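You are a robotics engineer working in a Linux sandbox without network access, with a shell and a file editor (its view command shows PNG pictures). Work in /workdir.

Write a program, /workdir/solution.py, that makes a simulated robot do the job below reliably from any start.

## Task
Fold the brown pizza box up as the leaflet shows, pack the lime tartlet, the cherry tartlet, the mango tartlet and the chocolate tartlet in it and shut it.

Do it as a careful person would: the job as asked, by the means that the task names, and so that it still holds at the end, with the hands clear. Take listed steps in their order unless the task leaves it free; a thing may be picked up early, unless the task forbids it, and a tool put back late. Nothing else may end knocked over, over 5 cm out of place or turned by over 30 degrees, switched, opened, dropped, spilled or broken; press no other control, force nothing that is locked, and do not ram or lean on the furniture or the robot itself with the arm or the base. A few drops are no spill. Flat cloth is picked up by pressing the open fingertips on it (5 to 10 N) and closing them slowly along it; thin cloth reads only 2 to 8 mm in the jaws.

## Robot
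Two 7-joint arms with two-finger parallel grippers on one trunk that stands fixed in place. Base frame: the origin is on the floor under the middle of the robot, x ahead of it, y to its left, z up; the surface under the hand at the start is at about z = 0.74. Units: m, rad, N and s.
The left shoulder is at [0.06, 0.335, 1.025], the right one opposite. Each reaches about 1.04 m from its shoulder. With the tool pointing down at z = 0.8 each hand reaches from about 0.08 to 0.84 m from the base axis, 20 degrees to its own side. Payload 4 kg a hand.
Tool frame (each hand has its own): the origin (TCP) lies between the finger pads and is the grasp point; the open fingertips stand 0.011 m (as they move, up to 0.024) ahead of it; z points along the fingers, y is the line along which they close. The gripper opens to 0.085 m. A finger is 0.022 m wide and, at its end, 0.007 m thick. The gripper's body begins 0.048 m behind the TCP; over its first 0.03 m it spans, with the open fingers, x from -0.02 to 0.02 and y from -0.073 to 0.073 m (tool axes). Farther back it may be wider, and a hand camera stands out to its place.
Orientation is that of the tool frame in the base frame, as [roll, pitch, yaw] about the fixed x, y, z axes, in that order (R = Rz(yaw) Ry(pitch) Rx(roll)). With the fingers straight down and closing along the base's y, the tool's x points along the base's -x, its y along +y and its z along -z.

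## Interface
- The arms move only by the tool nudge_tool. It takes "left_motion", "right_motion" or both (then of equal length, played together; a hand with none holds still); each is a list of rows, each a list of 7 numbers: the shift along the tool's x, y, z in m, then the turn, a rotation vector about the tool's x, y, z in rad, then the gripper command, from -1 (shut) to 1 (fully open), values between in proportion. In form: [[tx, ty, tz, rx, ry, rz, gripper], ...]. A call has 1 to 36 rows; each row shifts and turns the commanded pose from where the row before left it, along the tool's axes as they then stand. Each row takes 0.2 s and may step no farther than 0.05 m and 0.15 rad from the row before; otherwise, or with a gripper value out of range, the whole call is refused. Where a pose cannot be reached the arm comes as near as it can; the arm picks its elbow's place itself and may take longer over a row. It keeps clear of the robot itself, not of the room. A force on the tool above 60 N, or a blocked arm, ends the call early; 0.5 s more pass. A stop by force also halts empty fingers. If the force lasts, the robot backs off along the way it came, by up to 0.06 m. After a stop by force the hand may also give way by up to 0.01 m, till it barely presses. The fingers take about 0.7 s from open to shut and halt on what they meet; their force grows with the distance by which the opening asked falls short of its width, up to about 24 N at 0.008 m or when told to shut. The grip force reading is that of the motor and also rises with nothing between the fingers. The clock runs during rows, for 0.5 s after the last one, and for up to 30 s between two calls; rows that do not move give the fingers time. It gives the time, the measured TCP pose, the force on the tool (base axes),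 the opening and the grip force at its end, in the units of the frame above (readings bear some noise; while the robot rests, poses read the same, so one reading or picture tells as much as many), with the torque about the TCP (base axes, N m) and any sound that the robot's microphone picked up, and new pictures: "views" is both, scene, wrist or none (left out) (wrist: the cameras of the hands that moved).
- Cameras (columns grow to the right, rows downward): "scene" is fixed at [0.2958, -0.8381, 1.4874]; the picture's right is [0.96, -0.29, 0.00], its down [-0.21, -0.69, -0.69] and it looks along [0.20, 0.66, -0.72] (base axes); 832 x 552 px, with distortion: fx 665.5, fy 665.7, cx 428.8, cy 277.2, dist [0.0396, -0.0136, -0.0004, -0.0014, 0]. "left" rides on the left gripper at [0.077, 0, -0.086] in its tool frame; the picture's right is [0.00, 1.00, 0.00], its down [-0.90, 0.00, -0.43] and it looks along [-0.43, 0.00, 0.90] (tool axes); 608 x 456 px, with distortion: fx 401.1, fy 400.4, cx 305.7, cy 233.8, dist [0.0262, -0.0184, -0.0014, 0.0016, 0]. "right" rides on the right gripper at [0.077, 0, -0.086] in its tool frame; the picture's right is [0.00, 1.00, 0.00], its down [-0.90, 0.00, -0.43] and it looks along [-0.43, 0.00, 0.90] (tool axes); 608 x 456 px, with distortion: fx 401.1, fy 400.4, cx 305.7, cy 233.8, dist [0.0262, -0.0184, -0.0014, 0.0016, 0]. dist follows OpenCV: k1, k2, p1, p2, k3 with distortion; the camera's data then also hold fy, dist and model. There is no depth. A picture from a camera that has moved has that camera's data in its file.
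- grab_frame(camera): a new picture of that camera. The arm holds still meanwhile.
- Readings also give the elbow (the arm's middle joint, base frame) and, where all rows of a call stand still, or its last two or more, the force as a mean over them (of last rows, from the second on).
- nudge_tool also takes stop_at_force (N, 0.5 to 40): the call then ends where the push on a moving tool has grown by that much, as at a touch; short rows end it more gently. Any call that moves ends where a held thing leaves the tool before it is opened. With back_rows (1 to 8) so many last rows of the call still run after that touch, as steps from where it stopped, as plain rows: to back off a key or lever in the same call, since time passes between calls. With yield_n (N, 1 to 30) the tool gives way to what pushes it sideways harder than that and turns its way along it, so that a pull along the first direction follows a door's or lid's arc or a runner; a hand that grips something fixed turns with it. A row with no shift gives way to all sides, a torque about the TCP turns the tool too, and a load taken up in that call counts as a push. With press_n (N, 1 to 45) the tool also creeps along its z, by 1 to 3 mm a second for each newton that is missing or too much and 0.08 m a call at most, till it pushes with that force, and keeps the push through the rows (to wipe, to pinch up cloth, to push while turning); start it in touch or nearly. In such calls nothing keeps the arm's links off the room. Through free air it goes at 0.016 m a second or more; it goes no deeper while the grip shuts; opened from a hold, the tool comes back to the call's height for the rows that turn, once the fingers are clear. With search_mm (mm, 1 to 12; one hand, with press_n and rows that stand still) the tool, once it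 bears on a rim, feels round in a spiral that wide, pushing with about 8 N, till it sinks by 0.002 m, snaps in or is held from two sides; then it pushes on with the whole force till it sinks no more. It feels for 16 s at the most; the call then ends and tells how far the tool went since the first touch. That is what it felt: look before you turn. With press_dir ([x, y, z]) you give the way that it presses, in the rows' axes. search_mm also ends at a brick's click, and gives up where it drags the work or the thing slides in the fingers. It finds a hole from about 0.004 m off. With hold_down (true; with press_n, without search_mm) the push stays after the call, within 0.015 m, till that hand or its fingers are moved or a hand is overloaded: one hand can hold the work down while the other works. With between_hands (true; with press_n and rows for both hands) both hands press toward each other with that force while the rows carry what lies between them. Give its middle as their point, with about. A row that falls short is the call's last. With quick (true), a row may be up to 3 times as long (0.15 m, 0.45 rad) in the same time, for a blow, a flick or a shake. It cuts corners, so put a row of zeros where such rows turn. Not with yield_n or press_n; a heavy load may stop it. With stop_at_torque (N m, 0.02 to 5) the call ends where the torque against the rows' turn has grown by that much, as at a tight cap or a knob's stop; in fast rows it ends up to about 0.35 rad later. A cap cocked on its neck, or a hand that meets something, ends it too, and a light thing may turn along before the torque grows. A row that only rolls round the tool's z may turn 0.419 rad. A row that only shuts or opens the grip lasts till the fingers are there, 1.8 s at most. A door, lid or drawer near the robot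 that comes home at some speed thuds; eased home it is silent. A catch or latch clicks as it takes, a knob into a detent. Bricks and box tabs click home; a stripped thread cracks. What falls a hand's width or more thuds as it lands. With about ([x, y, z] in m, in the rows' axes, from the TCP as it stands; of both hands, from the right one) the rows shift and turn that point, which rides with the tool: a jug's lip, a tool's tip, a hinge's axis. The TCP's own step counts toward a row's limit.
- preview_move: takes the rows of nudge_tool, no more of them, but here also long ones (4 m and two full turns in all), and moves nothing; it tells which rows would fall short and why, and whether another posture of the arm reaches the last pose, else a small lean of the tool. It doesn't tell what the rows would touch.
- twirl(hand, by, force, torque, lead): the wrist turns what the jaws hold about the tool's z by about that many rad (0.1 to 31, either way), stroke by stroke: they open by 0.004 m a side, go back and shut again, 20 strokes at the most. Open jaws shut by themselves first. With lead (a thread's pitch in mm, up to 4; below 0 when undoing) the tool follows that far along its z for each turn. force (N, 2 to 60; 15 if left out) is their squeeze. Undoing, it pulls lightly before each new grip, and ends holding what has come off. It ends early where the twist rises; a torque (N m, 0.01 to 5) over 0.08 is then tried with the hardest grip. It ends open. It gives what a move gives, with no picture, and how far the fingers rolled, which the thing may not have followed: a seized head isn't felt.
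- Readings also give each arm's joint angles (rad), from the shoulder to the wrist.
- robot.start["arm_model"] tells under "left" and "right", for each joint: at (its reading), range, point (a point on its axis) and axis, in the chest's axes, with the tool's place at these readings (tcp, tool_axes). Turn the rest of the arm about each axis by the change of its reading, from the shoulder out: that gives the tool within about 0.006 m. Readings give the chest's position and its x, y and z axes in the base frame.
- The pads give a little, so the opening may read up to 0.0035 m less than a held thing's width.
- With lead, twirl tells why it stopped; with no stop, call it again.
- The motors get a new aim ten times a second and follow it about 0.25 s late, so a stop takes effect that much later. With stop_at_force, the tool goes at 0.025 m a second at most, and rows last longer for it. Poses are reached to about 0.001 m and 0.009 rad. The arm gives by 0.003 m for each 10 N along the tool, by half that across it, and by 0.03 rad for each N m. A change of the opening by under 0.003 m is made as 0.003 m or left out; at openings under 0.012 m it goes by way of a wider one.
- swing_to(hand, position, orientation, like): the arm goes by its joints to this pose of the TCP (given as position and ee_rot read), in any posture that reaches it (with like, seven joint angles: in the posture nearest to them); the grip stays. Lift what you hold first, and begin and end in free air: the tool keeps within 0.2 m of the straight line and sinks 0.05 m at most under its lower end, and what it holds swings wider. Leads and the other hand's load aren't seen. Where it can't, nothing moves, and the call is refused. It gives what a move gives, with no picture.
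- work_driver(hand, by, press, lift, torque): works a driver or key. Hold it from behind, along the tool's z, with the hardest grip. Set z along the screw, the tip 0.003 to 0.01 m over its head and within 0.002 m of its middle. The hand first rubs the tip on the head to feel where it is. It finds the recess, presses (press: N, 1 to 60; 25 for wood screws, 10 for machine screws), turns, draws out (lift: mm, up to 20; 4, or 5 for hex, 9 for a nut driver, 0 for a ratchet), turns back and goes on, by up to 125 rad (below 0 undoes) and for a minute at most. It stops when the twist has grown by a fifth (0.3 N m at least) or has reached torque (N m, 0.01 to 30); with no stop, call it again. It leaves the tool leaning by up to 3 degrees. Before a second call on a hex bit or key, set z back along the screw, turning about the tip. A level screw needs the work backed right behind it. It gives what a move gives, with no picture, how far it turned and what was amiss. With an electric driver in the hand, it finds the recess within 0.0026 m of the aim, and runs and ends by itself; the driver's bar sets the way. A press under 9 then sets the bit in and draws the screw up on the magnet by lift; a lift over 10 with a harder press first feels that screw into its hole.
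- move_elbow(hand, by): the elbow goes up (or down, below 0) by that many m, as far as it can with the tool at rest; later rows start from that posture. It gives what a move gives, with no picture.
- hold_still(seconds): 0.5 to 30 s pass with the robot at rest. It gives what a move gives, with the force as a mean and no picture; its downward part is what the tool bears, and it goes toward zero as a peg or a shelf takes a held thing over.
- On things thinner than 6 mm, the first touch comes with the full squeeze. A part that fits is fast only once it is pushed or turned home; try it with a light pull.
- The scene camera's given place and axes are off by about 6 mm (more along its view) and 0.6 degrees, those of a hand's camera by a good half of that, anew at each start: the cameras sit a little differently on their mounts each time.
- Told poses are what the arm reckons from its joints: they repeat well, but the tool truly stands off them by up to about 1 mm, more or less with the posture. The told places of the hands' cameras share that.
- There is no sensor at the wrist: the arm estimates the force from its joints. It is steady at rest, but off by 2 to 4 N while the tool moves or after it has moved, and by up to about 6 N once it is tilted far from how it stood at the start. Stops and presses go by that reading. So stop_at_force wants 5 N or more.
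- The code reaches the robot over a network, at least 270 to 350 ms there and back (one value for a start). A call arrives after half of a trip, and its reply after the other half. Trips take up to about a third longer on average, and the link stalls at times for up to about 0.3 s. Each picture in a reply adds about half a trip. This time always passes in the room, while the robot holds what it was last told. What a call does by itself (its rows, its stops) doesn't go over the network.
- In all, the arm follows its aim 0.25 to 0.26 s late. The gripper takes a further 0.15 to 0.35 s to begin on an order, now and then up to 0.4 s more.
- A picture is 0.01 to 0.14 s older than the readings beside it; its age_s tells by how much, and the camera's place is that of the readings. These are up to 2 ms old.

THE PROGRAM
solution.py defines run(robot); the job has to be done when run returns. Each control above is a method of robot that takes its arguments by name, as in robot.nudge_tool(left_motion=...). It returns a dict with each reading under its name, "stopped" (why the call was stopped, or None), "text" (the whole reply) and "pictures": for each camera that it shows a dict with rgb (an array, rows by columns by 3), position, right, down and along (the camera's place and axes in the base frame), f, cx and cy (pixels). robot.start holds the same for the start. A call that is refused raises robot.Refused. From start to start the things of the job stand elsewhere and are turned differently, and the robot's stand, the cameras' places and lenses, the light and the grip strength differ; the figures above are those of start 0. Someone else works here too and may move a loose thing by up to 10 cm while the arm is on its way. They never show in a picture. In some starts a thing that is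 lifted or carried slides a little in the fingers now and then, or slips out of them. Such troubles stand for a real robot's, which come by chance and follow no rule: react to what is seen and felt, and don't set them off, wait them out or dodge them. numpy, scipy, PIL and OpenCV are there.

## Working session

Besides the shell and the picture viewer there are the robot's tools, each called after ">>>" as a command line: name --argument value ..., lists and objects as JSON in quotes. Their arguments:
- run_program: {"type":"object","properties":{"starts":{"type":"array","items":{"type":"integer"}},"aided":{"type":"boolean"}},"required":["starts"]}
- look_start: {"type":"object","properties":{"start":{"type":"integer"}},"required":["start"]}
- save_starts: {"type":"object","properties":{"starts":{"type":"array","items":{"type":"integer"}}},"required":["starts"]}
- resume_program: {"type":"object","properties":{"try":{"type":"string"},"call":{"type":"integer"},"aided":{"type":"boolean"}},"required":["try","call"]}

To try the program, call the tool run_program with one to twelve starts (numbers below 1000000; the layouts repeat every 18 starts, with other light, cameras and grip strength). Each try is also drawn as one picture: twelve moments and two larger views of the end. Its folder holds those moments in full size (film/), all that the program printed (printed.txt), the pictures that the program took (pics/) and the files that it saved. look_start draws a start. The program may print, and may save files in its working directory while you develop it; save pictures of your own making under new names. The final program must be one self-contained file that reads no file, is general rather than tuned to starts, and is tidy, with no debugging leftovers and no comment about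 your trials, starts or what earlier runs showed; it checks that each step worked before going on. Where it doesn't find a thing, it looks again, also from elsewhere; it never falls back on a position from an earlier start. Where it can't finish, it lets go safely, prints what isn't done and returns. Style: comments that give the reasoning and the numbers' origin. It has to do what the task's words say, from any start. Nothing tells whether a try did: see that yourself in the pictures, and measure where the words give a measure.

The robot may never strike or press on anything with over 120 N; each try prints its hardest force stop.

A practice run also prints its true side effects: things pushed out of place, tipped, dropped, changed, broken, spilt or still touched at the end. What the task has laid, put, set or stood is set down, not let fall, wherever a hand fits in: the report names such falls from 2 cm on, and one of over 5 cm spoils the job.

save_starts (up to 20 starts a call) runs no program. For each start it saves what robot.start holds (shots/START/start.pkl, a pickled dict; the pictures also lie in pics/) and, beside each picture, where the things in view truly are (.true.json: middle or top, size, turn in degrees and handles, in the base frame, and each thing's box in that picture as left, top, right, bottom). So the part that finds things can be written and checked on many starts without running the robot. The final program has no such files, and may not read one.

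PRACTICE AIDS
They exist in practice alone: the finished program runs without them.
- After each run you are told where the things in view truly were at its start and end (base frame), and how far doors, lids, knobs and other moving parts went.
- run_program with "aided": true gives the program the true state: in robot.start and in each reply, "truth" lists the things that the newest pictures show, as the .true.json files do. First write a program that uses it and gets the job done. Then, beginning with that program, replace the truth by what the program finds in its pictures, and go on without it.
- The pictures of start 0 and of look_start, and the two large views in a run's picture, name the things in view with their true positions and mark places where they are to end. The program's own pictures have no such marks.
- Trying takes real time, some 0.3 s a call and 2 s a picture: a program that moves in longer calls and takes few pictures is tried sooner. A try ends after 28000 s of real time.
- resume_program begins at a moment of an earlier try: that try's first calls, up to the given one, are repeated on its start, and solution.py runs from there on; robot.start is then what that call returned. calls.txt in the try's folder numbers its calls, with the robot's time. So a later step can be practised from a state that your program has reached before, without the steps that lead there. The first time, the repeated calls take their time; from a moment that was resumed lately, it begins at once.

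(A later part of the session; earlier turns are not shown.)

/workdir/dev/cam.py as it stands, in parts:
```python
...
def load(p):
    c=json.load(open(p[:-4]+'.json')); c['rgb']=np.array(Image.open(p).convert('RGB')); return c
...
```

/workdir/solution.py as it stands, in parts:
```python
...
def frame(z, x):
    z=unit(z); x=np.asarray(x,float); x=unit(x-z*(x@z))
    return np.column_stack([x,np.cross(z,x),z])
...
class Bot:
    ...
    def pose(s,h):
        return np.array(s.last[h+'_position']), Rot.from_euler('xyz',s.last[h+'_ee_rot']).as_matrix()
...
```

```bash
cd /workdir; cat dev/kin.py dev/cam.py dev/lib0.py dev/lay.py dev/mont.py; cat dev/e31.py; ls runs | tail -15; ls shots/1 shots/1/pics; tail -3 runs/059_start1/calls.txt; tail -3 runs/057_start1/calls.txt
```

```text
import numpy as np,pickle
from scipy.spatial.transform import Rotation as Rot
def rodr(a,t):
    K=np.array([[0,-a[2],a[1]],[a[2],0,-a[0]],[-a[1],a[0],0]]); return np.eye(3)+np.sin(t)*K+(1-np.cos(t))*K@K
class Arm:
    def __init__(s,start,h):
        m=start['arm_model'][h]; s.at=np.array(m['at']); s.lim=np.array(m['range'])
        C=np.array(start['chest position']); s.pt=np.array(m['point'])+C; s.ax=np.array(m['axis']); s.ax/=np.linalg.norm(s.ax,axis=1)[:,None]
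        s.tcp=np.array(m['tcp'])+C; s.R0=Rot.from_matrix(np.array(m['tool_axes']).T).as_matrix()
    def fk(s,q):
        R=np.eye(3); t=np.zeros(3); P=[];A=[]
        for p,a,d in zip(s.pt,s.ax,q-s.at):
            P.append(R@p+t); A.append(R@a); Q=rodr(a,d); t=t+R@(p-Q@p); R=R@Q
        return R@s.tcp+t,R@s.R0,np.array(P),np.array(A)
    def ik(s,p,R,q,n=60,margin=0.0):
        q=np.array(q,float)
        for i in range(n):
            c,C,P,A=s.fk(q); e=np.r_[p-c,0.3*Rot.from_matrix(R@C.T).as_rotvec()]
            if np.linalg.norm(e)<1e-4: break
            J=np.vstack([np.cross(A,c-P).T,0.3*A.T]); free=np.ones(7,bool)
            for k in range(2):
                dq=(J*free).T@np.linalg.solve((J*free)@(J*free).T+1e-4*np.eye(6),e)
                bad=((q<=s.lim[:,0]+margin)&(dq<0))|((q>=s.lim[:,1]-margin)&(dq>0))
                if not bad.any(): break
                free&=~bad
            q=np.clip(q+dq*min(1,0.3/np.abs(dq).max()),s.lim[:,0]+margin,s.lim[:,1]-margin)
        return q,np.linalg.norm(e)
import json,numpy as np,cv2
from PIL import Image
def load(p):
    c=json.load(open(p[:-4]+'.json')); c['rgb']=np.array(Image.open(p).convert('RGB')); return c
def proj(c,P):
    P=np.asarray(P,float); d=P-np.array(c['position'])
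    z=d@np.array(c['along']); x=d@np.array(c['right'])/z; y=d@np.array(c['down'])/z
    k1,k2,p1,p2,k3=c['dist']; r2=x*x+y*y; f=1+k1*r2+k2*r2*r2
    return np.stack([c['f']*(x*f+2*p1*x*y+p2*(r2+2*x*x))+c['cx'],c['fy']*(y*f+p1*(r2+2*y*y)+2*p2*x*y)+c['cy']],-1)
def ortho(c,o,ex,ey,xr,yr,res):
    xs=np.arange(xr[0],xr[1],res); ys=np.arange(yr[0],yr[1],res)
    X,Y=np.meshgrid(xs,ys); P=np.array(o)+X[...,None]*np.array(ex)+Y[...,None]*np.array(ey)
    uv=proj(c,P).astype(np.float32)
    return cv2.remap(c['rgb'],uv[...,0],uv[...,1],cv2.INTER_CUBIC)
import numpy as np, cv2, json
from scipy.spatial.transform import Rotation as Rot
np.set_printoptions(precision=4, suppress=True, linewidth=160)
def unit(v):
    v=np.asarray(v,float); return v/np.linalg.norm(v)
def frame(z, y=None, x=None):
    z=unit(z)
    if y is not None:
        y=np.asarray(y,float); y=unit(y-z*(y@z)); x=np.cross(y,z)
    else:
        x=np.asarray(x,float); x=unit(x-z*(x@z)); y=np.cross(z,x)
    return np.column_stack([x,y,z])
def rot(axis,deg): return Rot.from_rotvec(unit(axis)*np.radians(deg)).as_matrix()
DOWN=frame([0,0,-1],y=[0,1,0])
class Bot:
    def __init__(s,robot):
        s.r=robot; s.last=robot.start; s.cmd={}; s.g={}
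        for h in ('left','right'):
            s.cmd[h]=s.pose(h); s.g[h]=float(np.clip(s.last[h+'_finger_gap']/0.0425-1,-1,1))
    def pose(s,h):
        return np.array(s.last[h+'_position']), Rot.from_euler('xyz',s.last[h+'_ee_rot']).as_matrix()
    def path(s,h,wps,step=0.03,turn=0.12):
        p,R=s.cmd[h]; g=s.g[h]; out=[]
        for w in wps:
            q=np.asarray(w[0],float) if w[0] is not None else p
            Q=w[1] if len(w)>1 and w[1] is not None else R
            g=(w[2]/0.0425-1) if len(w)>2 and w[2] is not None else g
            rv=Rot.from_matrix(R.T@Q).as_rotvec()
            n=max(1,int(np.ceil(max(np.linalg.norm(q-p)/step,np.linalg.norm(rv)/turn))))
            for i in range(1,n+1): out.append((p+(q-p)*i/n,R@Rot.from_rotvec(rv*i/n).as_matrix(),g))
            p,R=q,Q
        return out
    def go(s,left=None,right=None,step=0.03,turn=0.12,views='none',**kw):
        P={h:s.path(h,w,step,turn) for h,w in (('left',left),('right',right)) if w is not None}
        n=max(len(v) for v in P.values())
        for h in P: P[h]+= [P[h][-1]]*(n-len(P[h]))
        for a in range(0,n,36):
            args={}
            for h in P:
                p,R=s.cmd[h]; rows=[]
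                for q,Q,g in P[h][a:a+36]:
                    rows.append([*map(float,R.T@(q-p)),*map(float,Rot.from_matrix(R.T@Q).as_rotvec()),float(np.clip(g,-1,1))]); p,R=q,Q
                args[h+'_motion']=rows; s.cmd[h]=(p,R); s.g[h]=g
            if a+36>=n and views!='none': args['views']=views
            s.last=s.r.nudge_tool(**args,**kw)
            open('log.jsonl','a').write(json.dumps({**{k:v for k,v in s.last.items() if k not in('pictures','text','truth')},'cmd':{h:[s.cmd[h][0].tolist(),s.cmd[h][1].tolist()] for h in s.cmd}},default=str)+'\n')
            for ln in s.last['text'].split('\n'):
                if 'out of reach' in ln or 'sound' in ln or 'heard' in ln or 'clear of' in ln:
                    print('  !!',ln[:230])
                    for h in P:
                        if ln.startswith(h+' hand out'): s.cmd[h]=s.pose(h)
            if s.last['stopped'] or kw.get('press_n'):
                if s.last['stopped']: print('  STOP',s.last['stopped'][:70])
                for h in P: s.cmd[h]=s.pose(h)
                if s.last['stopped']: break
        return s.last
    def rep(s,tag=''):
        o=tag
        for h in ('left','right'):
            p,R=s.pose(h); c,C=s.cmd[h]
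            o+=f" | {h[0]} p{p} e{np.round((p-c)*1000,1)} a{np.degrees(np.linalg.norm(Rot.from_matrix(C.T@R).as_rotvec())):.1f} F{s.last[h+'_ft_force']} gap{s.last[h+'_finger_gap']}"
        print(o)
def truth(res):
    t=res.get('truth') or []
    if isinstance(t,dict): t=t.get('things',t)
    return {x['name'].replace('brown pizza box','').strip() or 'box':x for x in t}
def angles(res):
    return {k:v['now'] for k,v in truth(res).items() if 'now' in v}
CAMR=np.column_stack([[0,1,0],[-0.9025,0,-0.4307],[-0.4307,0,0.9025]]); CAMP=np.array([0.077,0,-0.086])
def look_pose(eye,target,down):
    al=unit(np.asarray(target,float)-eye); d=np.asarray(down,float); d=unit(d-al*(d@al)); r=np.cross(d,al)
    R=np.column_stack([r,d,al])@CAMR.T; u,_,vt=np.linalg.svd(R); R=u@vt
    return np.asarray(eye)-R@CAMP,R
Z0=0.74
class Box:
    def __init__(s,T):
        s.c=np.array(T['box']['centre']); s.c[2]=Z0
        a=np.radians(T['box']['yaw']); s.R=rot([0,0,1],np.degrees(a)); s.ex,s.ey,s.ez=s.R.T
    def __call__(s,x,y,z): return s.c+s.R@np.array([x,y,z])/1000
    def inv(s,p): return s.R.T@(np.asarray(p)-s.c)*1000
def show(b,tag,cam='scene'):
    r=b.r.grab_frame(camera=cam); T=truth(r)
    print(tag,{k:v['now'] for k,v in T.items() if 'now' in v and abs(v['now'])>0.4}, T['box']['centre'] if 'box' in T else None, T['box']['yaw'] if 'box' in T else None)
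    return r
import json,glob,numpy as np
np.set_printoptions(precision=0,suppress=True,linewidth=200)
for s in range(18):
    T={}
    for f in glob.glob(f'shots/{s}/pics/*.true.json'):
        for t in json.load(open(f))['things']: T[t['name']]=t
    b=T['brown pizza box']; c=np.array(b['centre'][:2]); a=np.radians(b['yaw']); ey=np.array([-np.sin(a),np.cos(a)]); ex=np.array([np.cos(a),np.sin(a)]); ex*=np.sign(ex[0])
    M=np.array([ex,ey]); o=f"{s:2d} c{c*1000} {b['yaw']:4.0f} "
    for k in('lime','mango','cherry','chocolate'):
        t=T.get(k+' tartlet'); o+=f" {k[:3]}{M@(np.array(t['centre'][:2])-c)*1000}" if t else f' {k[:3]}?'
    t=T.get('box leaflet')
    if t: o+=f" leaf{np.array(t['centre'])*1000} {t['yaw']} {t['size']} tilt {t.get('tilt')}"
    print(o)
import sys,glob
from PIL import Image, ImageDraw
# usage: mont.py out cols scale files...
out,cols,sc=sys.argv[1],int(sys.argv[2]),float(sys.argv[3]); fs=sys.argv[4:]
ims=[Image.open(f).convert('RGB') for f in fs]
W=int(max(i.width for i in ims)*sc);H=int(max(i.height for i in ims)*sc)
im=Image.new('RGB',(W*cols,H*((len(fs)+cols-1)//cols)))
for i,(f,a) in enumerate(zip(fs,ims)):
    a=a.resize((int(a.width*sc),int(a.height*sc)),Image.LANCZOS); ImageDraw.Draw(a).text((3,3),f.split('/')[-1],fill=(255,255,0))
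    im.paste(a,((i%cols)*W,(i//cols)*H))
im.save(out)
def main(robot):
    b=Bot(robot,Box(truth(robot.start))); pts={'right':A(-40,-100,0),'left':A(40,220,0)}
    cam=b.B.R.T@-X
    b.go(**{h:[W(p+100*Z,-Z,cam,0),W(p+12*Z),W(p+2.6*Z,n=2),W(f=-12*Z,n=2)] for h,p in pts.items()}); b.rep('down')
    def at(h,d,a,N,fr): 
        p=rot(Z,a)@(pts[h]-A(0,83,0))+A(0,83,0)+d+2.6*Z
        return W(p,f=-N*Z)
    for d,a,N,st in ((A(-30,0,0),0,12,0.005),(A(-60,0,0),0,12,0.015),(A(-60,0,0),-10,5,0.005),(A(-60,0,0),-20,25,0.005)):
        t0={h:b.tip(h) for h in pts}
        b.go(**{h:[at(h,d,a,N,0)] for h in pts},step=st); b.rep(str((d,a,N,st)))
046_start1
047_start1
048_start1
049_start1
050_start1
051_start1
052_start1
053_start1
054_start1
055_start1
056_start1
057_start1
058_start1
059_start1
060_start14
shots/1:
pics
start.pkl

shots/1/pics:
000_left.json
000_left.png
000_left.true.json
000_right.json
000_right.png
000_right.true.json
000_scene.json
000_scene.png
000_scene.true.json
77 226.2 s grab_frame
78 229.6 s nudge_tool
79 230.3 s grab_frame
166 490.3 s grab_frame
167 511.3 s hold_still
168 511.6 s grab_frame
```

```bash
cd /workdir; cat shots/1/pics/000_scene.true.json | head -c 3500; echo; cat shots/1/pics/000_left.json; python3 -c "
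import pickle
s=pickle.load(open('shots/1/start.pkl','rb')); print(s.keys()); print({k:(v if k!='rgb' else v.shape) for k,v in s['pictures']['left'].items()})"
```

```text
{"time_s": 0.0, "things": [{"name": "brown pizza box", "centre": [0.507, -0.097, 0.741], "size": [0.183, 0.193, 0.003], "yaw": 6.0, "tilt": 0, "foot_top_z": [0.74, 0.743], "box": [385, 219, 559, 345]}, {"name": "lime tartlet", "centre": [0.431, 0.328, 0.755], "size": [0.054, 0.054, 0.03], "yaw": 153.0, "tilt": 0, "foot_top_z": [0.74, 0.77], "box": [337, 106, 368, 131]}, {"name": "brown pizza box inside", "top": [0.507, -0.095, 0.743], "size": [0.156, 0.156], "yaw": 6.0}, {"name": "cherry tartlet", "centre": [0.34, -0.35, 0.755], "size": [0.054, 0.054, 0.03], "yaw": 63.0, "tilt": 0, "foot_top_z": [0.74, 0.77], "box": [376, 429, 425, 474]}, {"name": "mango tartlet", "centre": [0.617, 0.35, 0.755], "size": [0.054, 0.054, 0.03], "yaw": -73.0, "tilt": 0, "foot_top_z": [0.74, 0.77], "box": [434, 87, 451, 108]}, {"name": "chocolate tartlet", "centre": [0.653, -0.421, 0.755], "size": [0.054, 0.054, 0.03], "yaw": 80.0, "tilt": 0, "foot_top_z": [0.74, 0.77], "box": [654, 415, 704, 460]}, {"name": "brown pizza box front wall", "centre": [0.52, -0.215, 0.741], "moves": "turns", "axis": [-0.99, -0.1, 0.0], "pivot": [0.517, -0.193, 0.741], "now": -0.0, "shut_open": [90.0, 0.0], "box": [435, 305, 576, 371]}, {"name": "brown pizza box wall top", "centre": [0.522, -0.239, 0.741], "moves": "turns", "axis": [-0.99, -0.1, 0.0], "pivot": [0.522, -0.236, 0.741], "now": 0.0, "shut_open": [90.0, 0.0], "box": [451, 328, 575, 372]}, {"name": "brown pizza box inner wall", "centre": [0.525, -0.264, 0.741], "handles": [[0.526, -0.277, 0.741]], "moves": "turns", "axis": [-0.99, -0.1, 0.0], "pivot": [0.523, -0.243, 0.741], "now": 0.0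, "shut_open": [90.0, 0.0], "box": [452, 331, 589, 398]}, {"name": "brown pizza box left front ear", "centre": [0.407, -0.228, 0.741], "handles": [[0.418, -0.248, 0.741]], "moves": "turns", "axis": [-0.99, -0.1, 0.0], "pivot": [0.404, -0.202, 0.741], "now": -0.0, "shut_open": [90.0, 0.0], "box": [406, 343, 449, 383]}, {"name": "brown pizza box right front ear", "centre": [0.632, -0.205, 0.741], "handles": [[0.63, -0.226, 0.741]], "moves": "turns", "axis": [-0.99, -0.1, 0.0], "pivot": [0.63, -0.178, 0.741], "now": -0.0, "shut_open": [90.0, 0.0], "box": [560, 295, 598, 333]}, {"name": "brown pizza box left side", "centre": [0.395, -0.109, 0.741], "moves": "turns", "axis": [-0.1, 0.99, 0.0], "pivot": [0.416, -0.107, 0.741], "now": 0.0, "shut_open": [90.0, 0.0], "box": [358, 252, 435, 353]}, {"name": "brown pizza box right side", "centre": [0.62, -0.085, 0.741], "moves": "turns", "axis": [0.1, -0.99, 0.0], "pivot": [0.598, -0.088, 0.741], "now": 0.0, "shut_open": [90.0, 0.0], "box": [498, 217, 585, 304]}, {"name": "brown pizza box lid", "centre": [0.483, 0.133, 0.741], "moves": "turns", "axis": [0.99, 0.1, 0.0], "pivot": [0.493, 0.042, 0.741], "now": 0.0, "shut_open": [90.0, 0.0], "box": [342, 144, 482, 231]}, {"name": "brown pizza box left lid wing", "centre": [0.38, 0.125, 0.741], "handles": [[0.369, 0.133, 0.741]], "moves": "turns", "axis": [-0.1, 0.99, 0.0], "pivot": [0.397, 0.124, 0.741], "now": 0.0, "shut_open": [90.0, 0.0], "box": [326, 166, 377, 231]}, {"name": "brown pizza box lid flap", "centre": [0.472, 0.241, 0.741], "handles": [[0.471, 0.251, 0.741]], "moves": "turns", "axis": [0.99, 0.1, 0.0], "pivot": [0.474, 0.224, 0.741], "now": 0.0, "shut_open": [90.0, 0.0], "box": [345, 132, 426, 163]}]}
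{"position": [0.3608, 0.1417, 1.1515], "right": [0.0015, 1.0, -0.0009], "down": [0.9025, -0.001, 0.4307], "along": [0.4307, -0.0015, -0.9025], "f": 401.1, "cx": 305.7, "cy": 233.8, "fy": 400.4, "dist": [0.0262, -0.0184, -0.0014, 0.0016, 0], "model": "radial", "age_s": 0.042}dict_keys(['stopped', 'text', 'time_s', 'left_position', 'left_ee_rot', 'left_ft_force', 'left_moment', 'left_finger_gap', 'left_grip_force', 'left_joint angles', 'left_elbow', 'right_position', 'right_ee_rot', 'right_ft_force', 'right_moment', 'right_finger_gap', 'right_grip_force', 'right_joint angles', 'right_elbow', 'chest position', 'chest axes', 'pictures', 'arm_model'])
{'position': array([0.3608, 0.1417, 1.1515]), 'right': array([ 1.5e-03,  1.0e+00, -9.0e-04]), 'down': array([ 0.9025, -0.001 ,  0.4307]), 'along': array([ 0.4307, -0.0015, -0.9025]), 'f': 401.1, 'cx': 305.7, 'cy': 233.8, 'fy': 400.4, 'dist': array([ 0.0262, -0.0184, -0.0014,  0.0016,  0.    ]), 'model': 'radial', 'age_s': 0.042, 'rgb': (456, 608, 3)}
```

```bash
cd /workdir; python3 dev/mont.py /tmp/m1.png 6 0.36 $(for i in $(seq 0 17); do echo shots/$i/pics/000_scene.png; done); python3 dev/lay.py; ls -la --time-style=full-iso runs/059_start1 | head; ls -la --time-style=full-iso runs/060_start14
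```

```text
 0 c[473. -71.]  163  lim[ -18. -309.] man[ 189. -326.] che[168. 421.] cho[268. 233.]
 1 c[507. -97.]    6  lim[-31. 431.] man[156. 433.] che[-193. -234.] cho[ 111. -337.]
 2 c[502. -19.]   11  lim[128. 444.] man[204. 349.] che[-174. -334.] cho[ 105. -339.]
 3 c[ 575. -197.]   -5  lim[145. 480.] man[-22. 489.] che[  91. -296.] cho[ 226. -167.]
 4 c[ 507. -144.]   14  lim[208. 352.] man[380. 174.] che[   1. -237.] cho[ 112. -302.]
 5 c[601. 109.]   36  lim[234. 319.] man[308. 151.] che[-230. -380.] cho[-147. -242.]
 6 c[ 609. -133.]    5  lim[-61. 416.] man[134. 386.] che[ -87. -275.] cho[  37. -336.]
 7 c[612. -91.]  -18  lim[-204.  359.] man[ 41. 447.] che[ 102. -304.] cho[ 251. -369.]
 8 c[ 541. -139.]  -26  lim[-273.  346.] man[-170.  461.] che[ 104. -292.] cho[ 207. -269.]
 9 c[576.  66.]   13  lim[ 53. 413.] man[249. 357.] che[   3. -372.] cho[ 105. -296.]
10 c[609. -37.]   21  lim[169. 362.] man[308. 225.] che[-147. -218.] cho[ -71. -310.]
11 c[594.  64.]  168  lim[ -48. -324.] man[ 129. -379.] che[-28. 415.] cho[168. 381.]
12 c[578. -32.]  -14  lim[ -8. 429.] man[-216.  293.] che[ -54. -372.] cho[ 129. -398.]
13 c[594.  38.]   21  lim[ 84. 415.] man[264. 214.] che[-208. -338.] cho[ -96. -370.]
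14 c[636. -62.]   31  lim[105. 457.] man[290. 282.] che[-118. -260.] cho[  12. -327.]
15 c[645. -53.]   -8  lim[-158.  364.] man[ 23. 427.] che[  14. -330.] cho[ 121. -231.]
16 c[542. -37.]  -16  lim[-194.  146.] man[-21. 425.] che[  -1. -360.] cho[  59. -275.]
17 c[561.   4.]  -19  lim[-150.  239.] man[-208.  362.] che[  87. -469.] cho[ 134. -346.]
total 1680
drwxr-xr-x  4 agent agent    4096 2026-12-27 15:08:02.438536501 +0000 .
drwxr-xr-x 61 agent agent    4096 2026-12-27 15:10:15.050541072 +0000 ..
-rw-r--r--  1 agent agent    1693 1970-01-01 00:00:00.000000000 +0000 calls.txt
drwxr-xr-x  2 agent agent    4096 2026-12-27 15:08:02.414536500 +0000 film
-rw-r--r--  1 agent agent 1656791 1970-01-01 00:00:00.000000000 +0000 film.png
drwxr-xr-x  2 agent agent    4096 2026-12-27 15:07:34.484694385 +0000 pics
-rw-r--r--  1 agent agent    1365 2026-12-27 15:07:34.510535539 +0000 printed.txt
-rw-r--r--  1 agent agent   20140 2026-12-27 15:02:01.552104877 +0000 solution.py
-rw-r--r--  1 agent agent   14722 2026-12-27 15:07:30.738535409 +0000 state.jsonl
total 1328
drwxr-xr-x  4 agent agent    4096 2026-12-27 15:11:25.670543505 +0000 .
drwxr-xr-x 61 agent agent    4096 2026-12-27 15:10:15.050541072 +0000 ..
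-rw-r--r--  1 agent agent     195 1970-01-01 00:00:00.000000000 +0000 calls.txt
drwxr-xr-x  2 agent agent    4096 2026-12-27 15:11:25.650543505 +0000 film
-rw-r--r--  1 agent agent 1306994 1970-01-01 00:00:00.000000000 +0000 film.png
drwxr-xr-x  2 agent agent    4096 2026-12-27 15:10:57.297954617 +0000 pics
-rw-r--r--  1 agent agent     742 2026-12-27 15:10:57.330542529 +0000 printed.txt
-rw-r--r--  1 agent agent   19875 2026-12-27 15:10:15.059190775 +0000 solution.py
-rw-r--r--  1 agent agent    4013 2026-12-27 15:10:54.634542436 +0000 state.jsonl
```

View /tmp/m1.png

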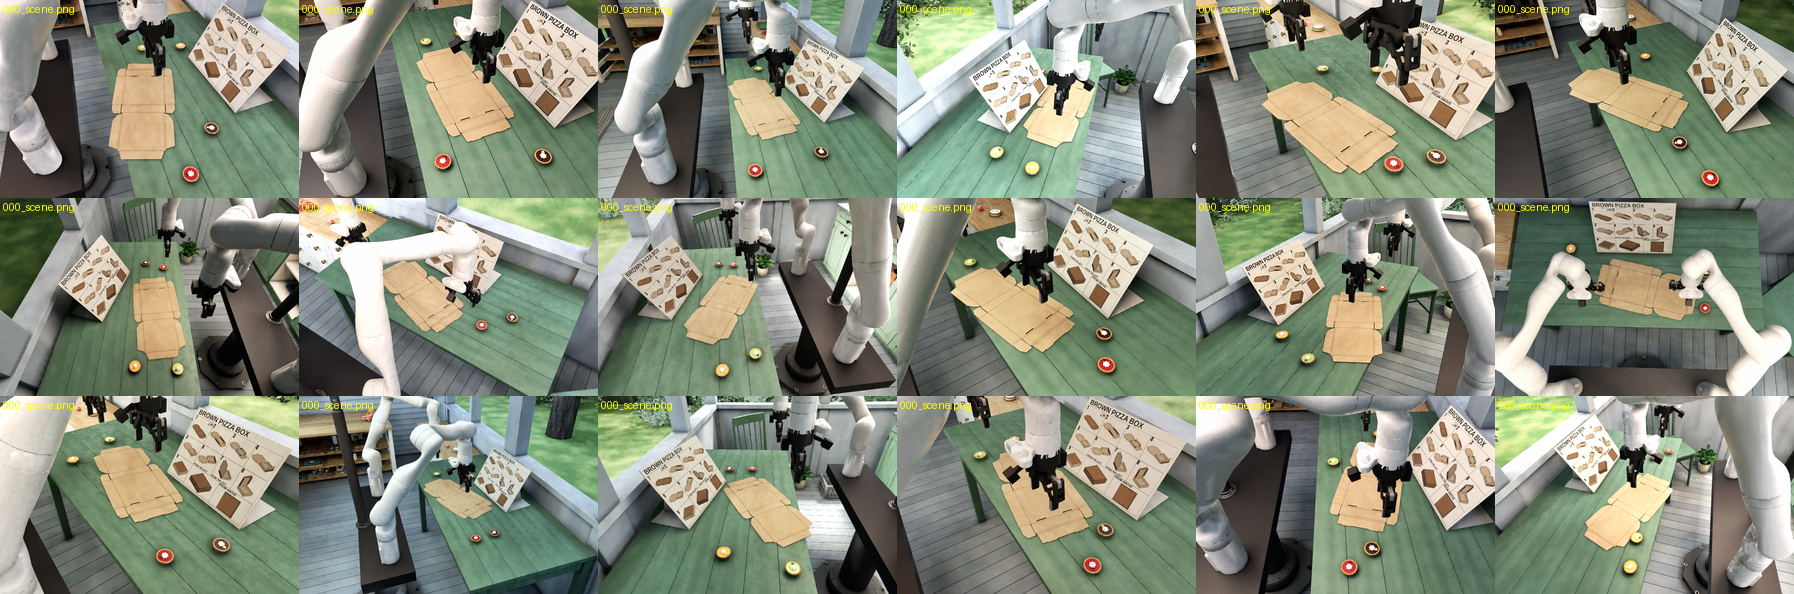

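```bash
mkdir -p /workdir/src; cd /workdir
cat > src/p1.py <<'E'
import cv2
import numpy as np
from scipy.spatial.transform import Rotation

X, Y, Z = np.eye(3)
TABLE_Z = 0.74          # m, from the task
HANDS = ('left', 'right')


class Trouble(Exception):
    """A step did not go as it should."""


# --------------------------------------------------------------------------- geometry

def vec(*values):
    return np.array(values, float)


def unit(v):
    return np.asarray(v, float) / np.linalg.norm(v)


def sind(angle):
    return np.sin(np.radians(angle))


def cosd(angle):
    return np.cos(np.radians(angle))


def turned(axis, angle):
    """Matrix of a turn by `angle` degrees about a unit axis."""
    return cv2.Rodrigues(np.asarray(axis, float) * np.radians(angle))[0]


def tool_axes(along, camera):
    """Tool frame whose fingers point `along` and whose camera stands out toward `camera`."""
    z = unit(along)
    x = unit(camera - z * (camera @ z))
    return np.column_stack([x, np.cross(z, x), z])


class Frame:
    """A frame that lies on the table top, in mm and degrees.

    With hand = -1 its y axis is mirrored, so that one set of paths serves for a lid on either side.
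    """

    def __init__(self, x=0.0, y=0.0, yaw=0.0, hand=1):
        self.pose, self.hand = vec(x, y, yaw), hand
        self.axes = turned(Z, yaw) @ np.diag([1, hand, 1])
        self.origin = vec(x, y, 0)

    def to_room(self, points):
        return np.asarray(points, float) @ self.axes.T + self.origin

    def from_room(self, points):
        return (np.asarray(points, float) - self.origin) @ self.axes

    def shifted(self, by):
        return Frame(*self.to_room(by)[:2], self.pose[2], self.hand)


ROOM = Frame()          # the base frame in mm, with z counted from the table top


def in_mm(position):
    """A position as the robot tells it, in the room frame."""
    return (np.asarray(position, float) - TABLE_Z * Z) * 1000

E
cat > src/p2.py <<'E'

# --------------------------------------------------------------------------- the arms

def tip_ahead(gap):
    """How far the fingertips stand ahead of the TCP (mm): the fingers swing on a linkage."""
    return np.interp(gap, [0, 12, 25, 40, 55.6, 71, 85], [23.8, 24.4, 23.8, 22.3, 19.8, 15.8, 10.7])


class Way:
    """A waypoint of the fingertips; what is left out stays as it was.

    along: where the fingers point; camera: the side to which the hand camera stands out;
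    push: the force (N) that the fingertips are to exert there; rows: least number of 0.2 s rows.
    """

    def __init__(self, tip=None, along=None, camera=None, gap=None, push=None, rows=1):
        self.tip, self.along, self.camera = tip, along, camera
        self.gap, self.push, self.rows = gap, push, rows


class Arms:
    """Moves both hands along waypoints that are given in `self.frame`."""

    def __init__(self, robot):
        self.robot, self.reply, self.frame = robot, robot.start, ROOM
        self.model = robot.start['arm_model']
        self.aim = {hand: self.measured(hand) for hand in HANDS}    # the pose last commanded
        self.goal = dict(self.aim)                                  # the same without the allowance for a push
        self.push = {hand: np.zeros(3) for hand in HANDS}
        self.gap = {hand: self.opening(hand) for hand in HANDS}
        self.heard = ''

    def measured(self, hand):
        return (in_mm(self.reply[hand + '_position']),
                Rotation.from_euler('xyz', self.reply[hand + '_ee_rot']).as_matrix())

    def opening(self, hand):
        return self.reply[hand + '_finger_gap'] * 1000

    def tip(self, hand):
        tcp, axes = self.measured(hand)
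        return self.frame.from_room(tcp + axes[:, 2] * tip_ahead(self.opening(hand)))

    def force(self, hand):
        """The force that the hand exerts."""
        return -np.array(self.reply[hand + '_ft_force']) @ self.frame.axes

    def give(self, hand, force):
        """Shift (mm) and turn (rad) by which the arm yields to a force at the fingertips.

        Commanding that much beyond a contact makes the arm a spring that exerts the force. The joints
        yield by 1 and 2 mrad per N m (shoulder and elbow, wrist); the rest is the task's 0.3 mm/N along
        the tool and half that across it.
        """
        model = self.model[hand]
        turn, shift, points, axes = np.eye(3), np.zeros(3), [], []
        for point, axis, at, now in zip(np.array(model['point']), np.array(model['axis']), model['at'],
                                        self.reply[hand + '_joint angles']):
            points.append(turn @ point + shift)
            axes.append(turn @ unit(axis))
            joint = turned(unit(axis), np.degrees(now - at))
            turn, shift = turn @ joint, shift + turn @ (point - joint @ point)
        tcp, along = turn @ model['tcp'] + shift, turn @ model['tool_axes'][2]
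        jacobian = np.vstack([np.cross(axes, tcp - np.array(points)).T, np.transpose(axes)])
        moment = np.cross(along * tip_ahead(0) / 1000, force)
        yields = jacobian @ (vec(1, 1, 1, 1, 2, 2, 2) * 1e-3 * (jacobian.T @ np.r_[force, moment]))
        return yields[:3] * 1000 + 0.15 * (force + along * (along @ force)), yields[3:] + 0.015 * moment

    def plan(self, hand, ways, step):
        """The commanded pose and opening of each row."""
        (tcp, axes), (goal, wanted), gap = self.aim[hand], self.goal[hand], self.gap[hand]
        tip, push, rows = goal + wanted[:, 2] * tip_ahead(gap), self.push[hand], []
        for way in ways:
            gap = gap if way.gap is None else way.gap
            if way.tip is not None:
                tip, push = self.frame.to_room(way.tip), np.zeros(3)
            if way.push is not None:
                push = self.frame.axes @ way.push
            wanted = tool_axes(wanted[:, 2] if way.along is None else self.frame.axes @ way.along,
                               wanted[:, 0] if way.camera is None else self.frame.axes @ way.camera)
            goal = tip - wanted[:, 2] * tip_ahead(gap)
            shift, turn = self.give(hand, push)
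            end, end_axes = goal + shift, Rotation.from_rotvec(turn).as_matrix() @ wanted
            swing = Rotation.from_matrix(axes.T @ end_axes).as_rotvec()
            count = max(way.rows, int(np.ceil(max(np.linalg.norm(end - tcp) / step, np.linalg.norm(swing) / 0.14))))
            rows += [(tcp + (end - tcp) * part, axes @ Rotation.from_rotvec(swing * part).as_matrix(), gap)
                     for part in np.arange(1, count + 1) / count]
            tcp, axes = end, end_axes
        self.goal[hand], self.push[hand] = (goal, wanted), push
        return rows

    def move(self, paths, step=30, **options):
        """Plays the waypoints of one hand or both, at no more than `step` mm a row."""
        plans = {hand: self.plan(hand, ways, step) for hand, ways in paths.items()}
        count = max(map(len, plans.values()))
        for first in range(0, count, 36):
            motions = {}
            for hand, plan in plans.items():
                rows = motions[hand + '_motion'] = []
                for index in range(first, min(first + 36, count)):
                    (tcp, axes), (end, end_axes, gap) = self.aim[hand], plan[min(index, len(plan) - 1)]
                    row = [*(end - tcp) @ axes / 1000, *Rotation.from_matrix(axes.T @ end_axes).as_rotvec(),
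                           np.clip(gap / 42.5 - 1, -1, 1)]
                    rows.append([float(value) for value in row])
                    self.aim[hand], self.gap[hand] = (end, end_axes), gap
            self.reply = self.robot.nudge_tool(**motions, **options)
            self.heard += ''.join(line for line in self.reply['text'].splitlines() if 'heard' in line)
            short = [hand for hand in plans if hand + ' hand out of reach' in self.reply['text']]
            if self.reply['stopped'] or short:
                # A call that ends early leaves the command where the hands stand.
                for hand in plans:
                    self.aim[hand] = self.goal[hand] = self.measured(hand)
                    self.push[hand] = np.zeros(3)
                raise Trouble('a move ended early (%s)' % (self.reply['stopped'] or 'out of reach'))

    def wait(self, seconds):
        self.reply = self.robot.hold_still(seconds=seconds)

E
cat > src/t1.py <<'E'
def truth(res):
    t=res.get('truth') or []
    if isinstance(t,dict): t=t.get('things',t)
    return {x['name'].replace('brown pizza box','').strip() or 'box':x for x in t}
def run(robot):
    import json
    a=Arms(robot); T=truth(robot.start); c=in_mm(T['box']['centre']); yaw=T['box']['yaw']; hand=1 if abs(yaw)<90 else -1
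    box=Frame(c[0],c[1],yaw if hand>0 else yaw-180,hand); F,L=('right','left') if hand>0 else ('left','right')
    def shoot():
        for h in HANDS:
            r=robot.grab_frame(camera=h); T.update(truth(r))
    a.move({h:[Way(vec(400,s*250,350),-Z,-X,0),Way(rows=2)] for h,s in (('left',1),('right',-1))},step=45); shoot()
    a.frame=Frame(0,0,0,hand); p=lambda *v: a.frame.from_room(box.to_room(v))
    a.move({F:[Way(p(0,30,230)-77*Y,-Z,Y),Way(rows=2)],L:[Way(p(0,180,230)+77*Y,-Z,-Y),Way(rows=2)]},step=45); shoot()
    print(a.reply['text'][:1500]); print(list(T))
    json.dump(T,open('T.json','w'))
E
cat src/p1.py src/p2.py src/t1.py > solution.py
```

```text
(no output)
```

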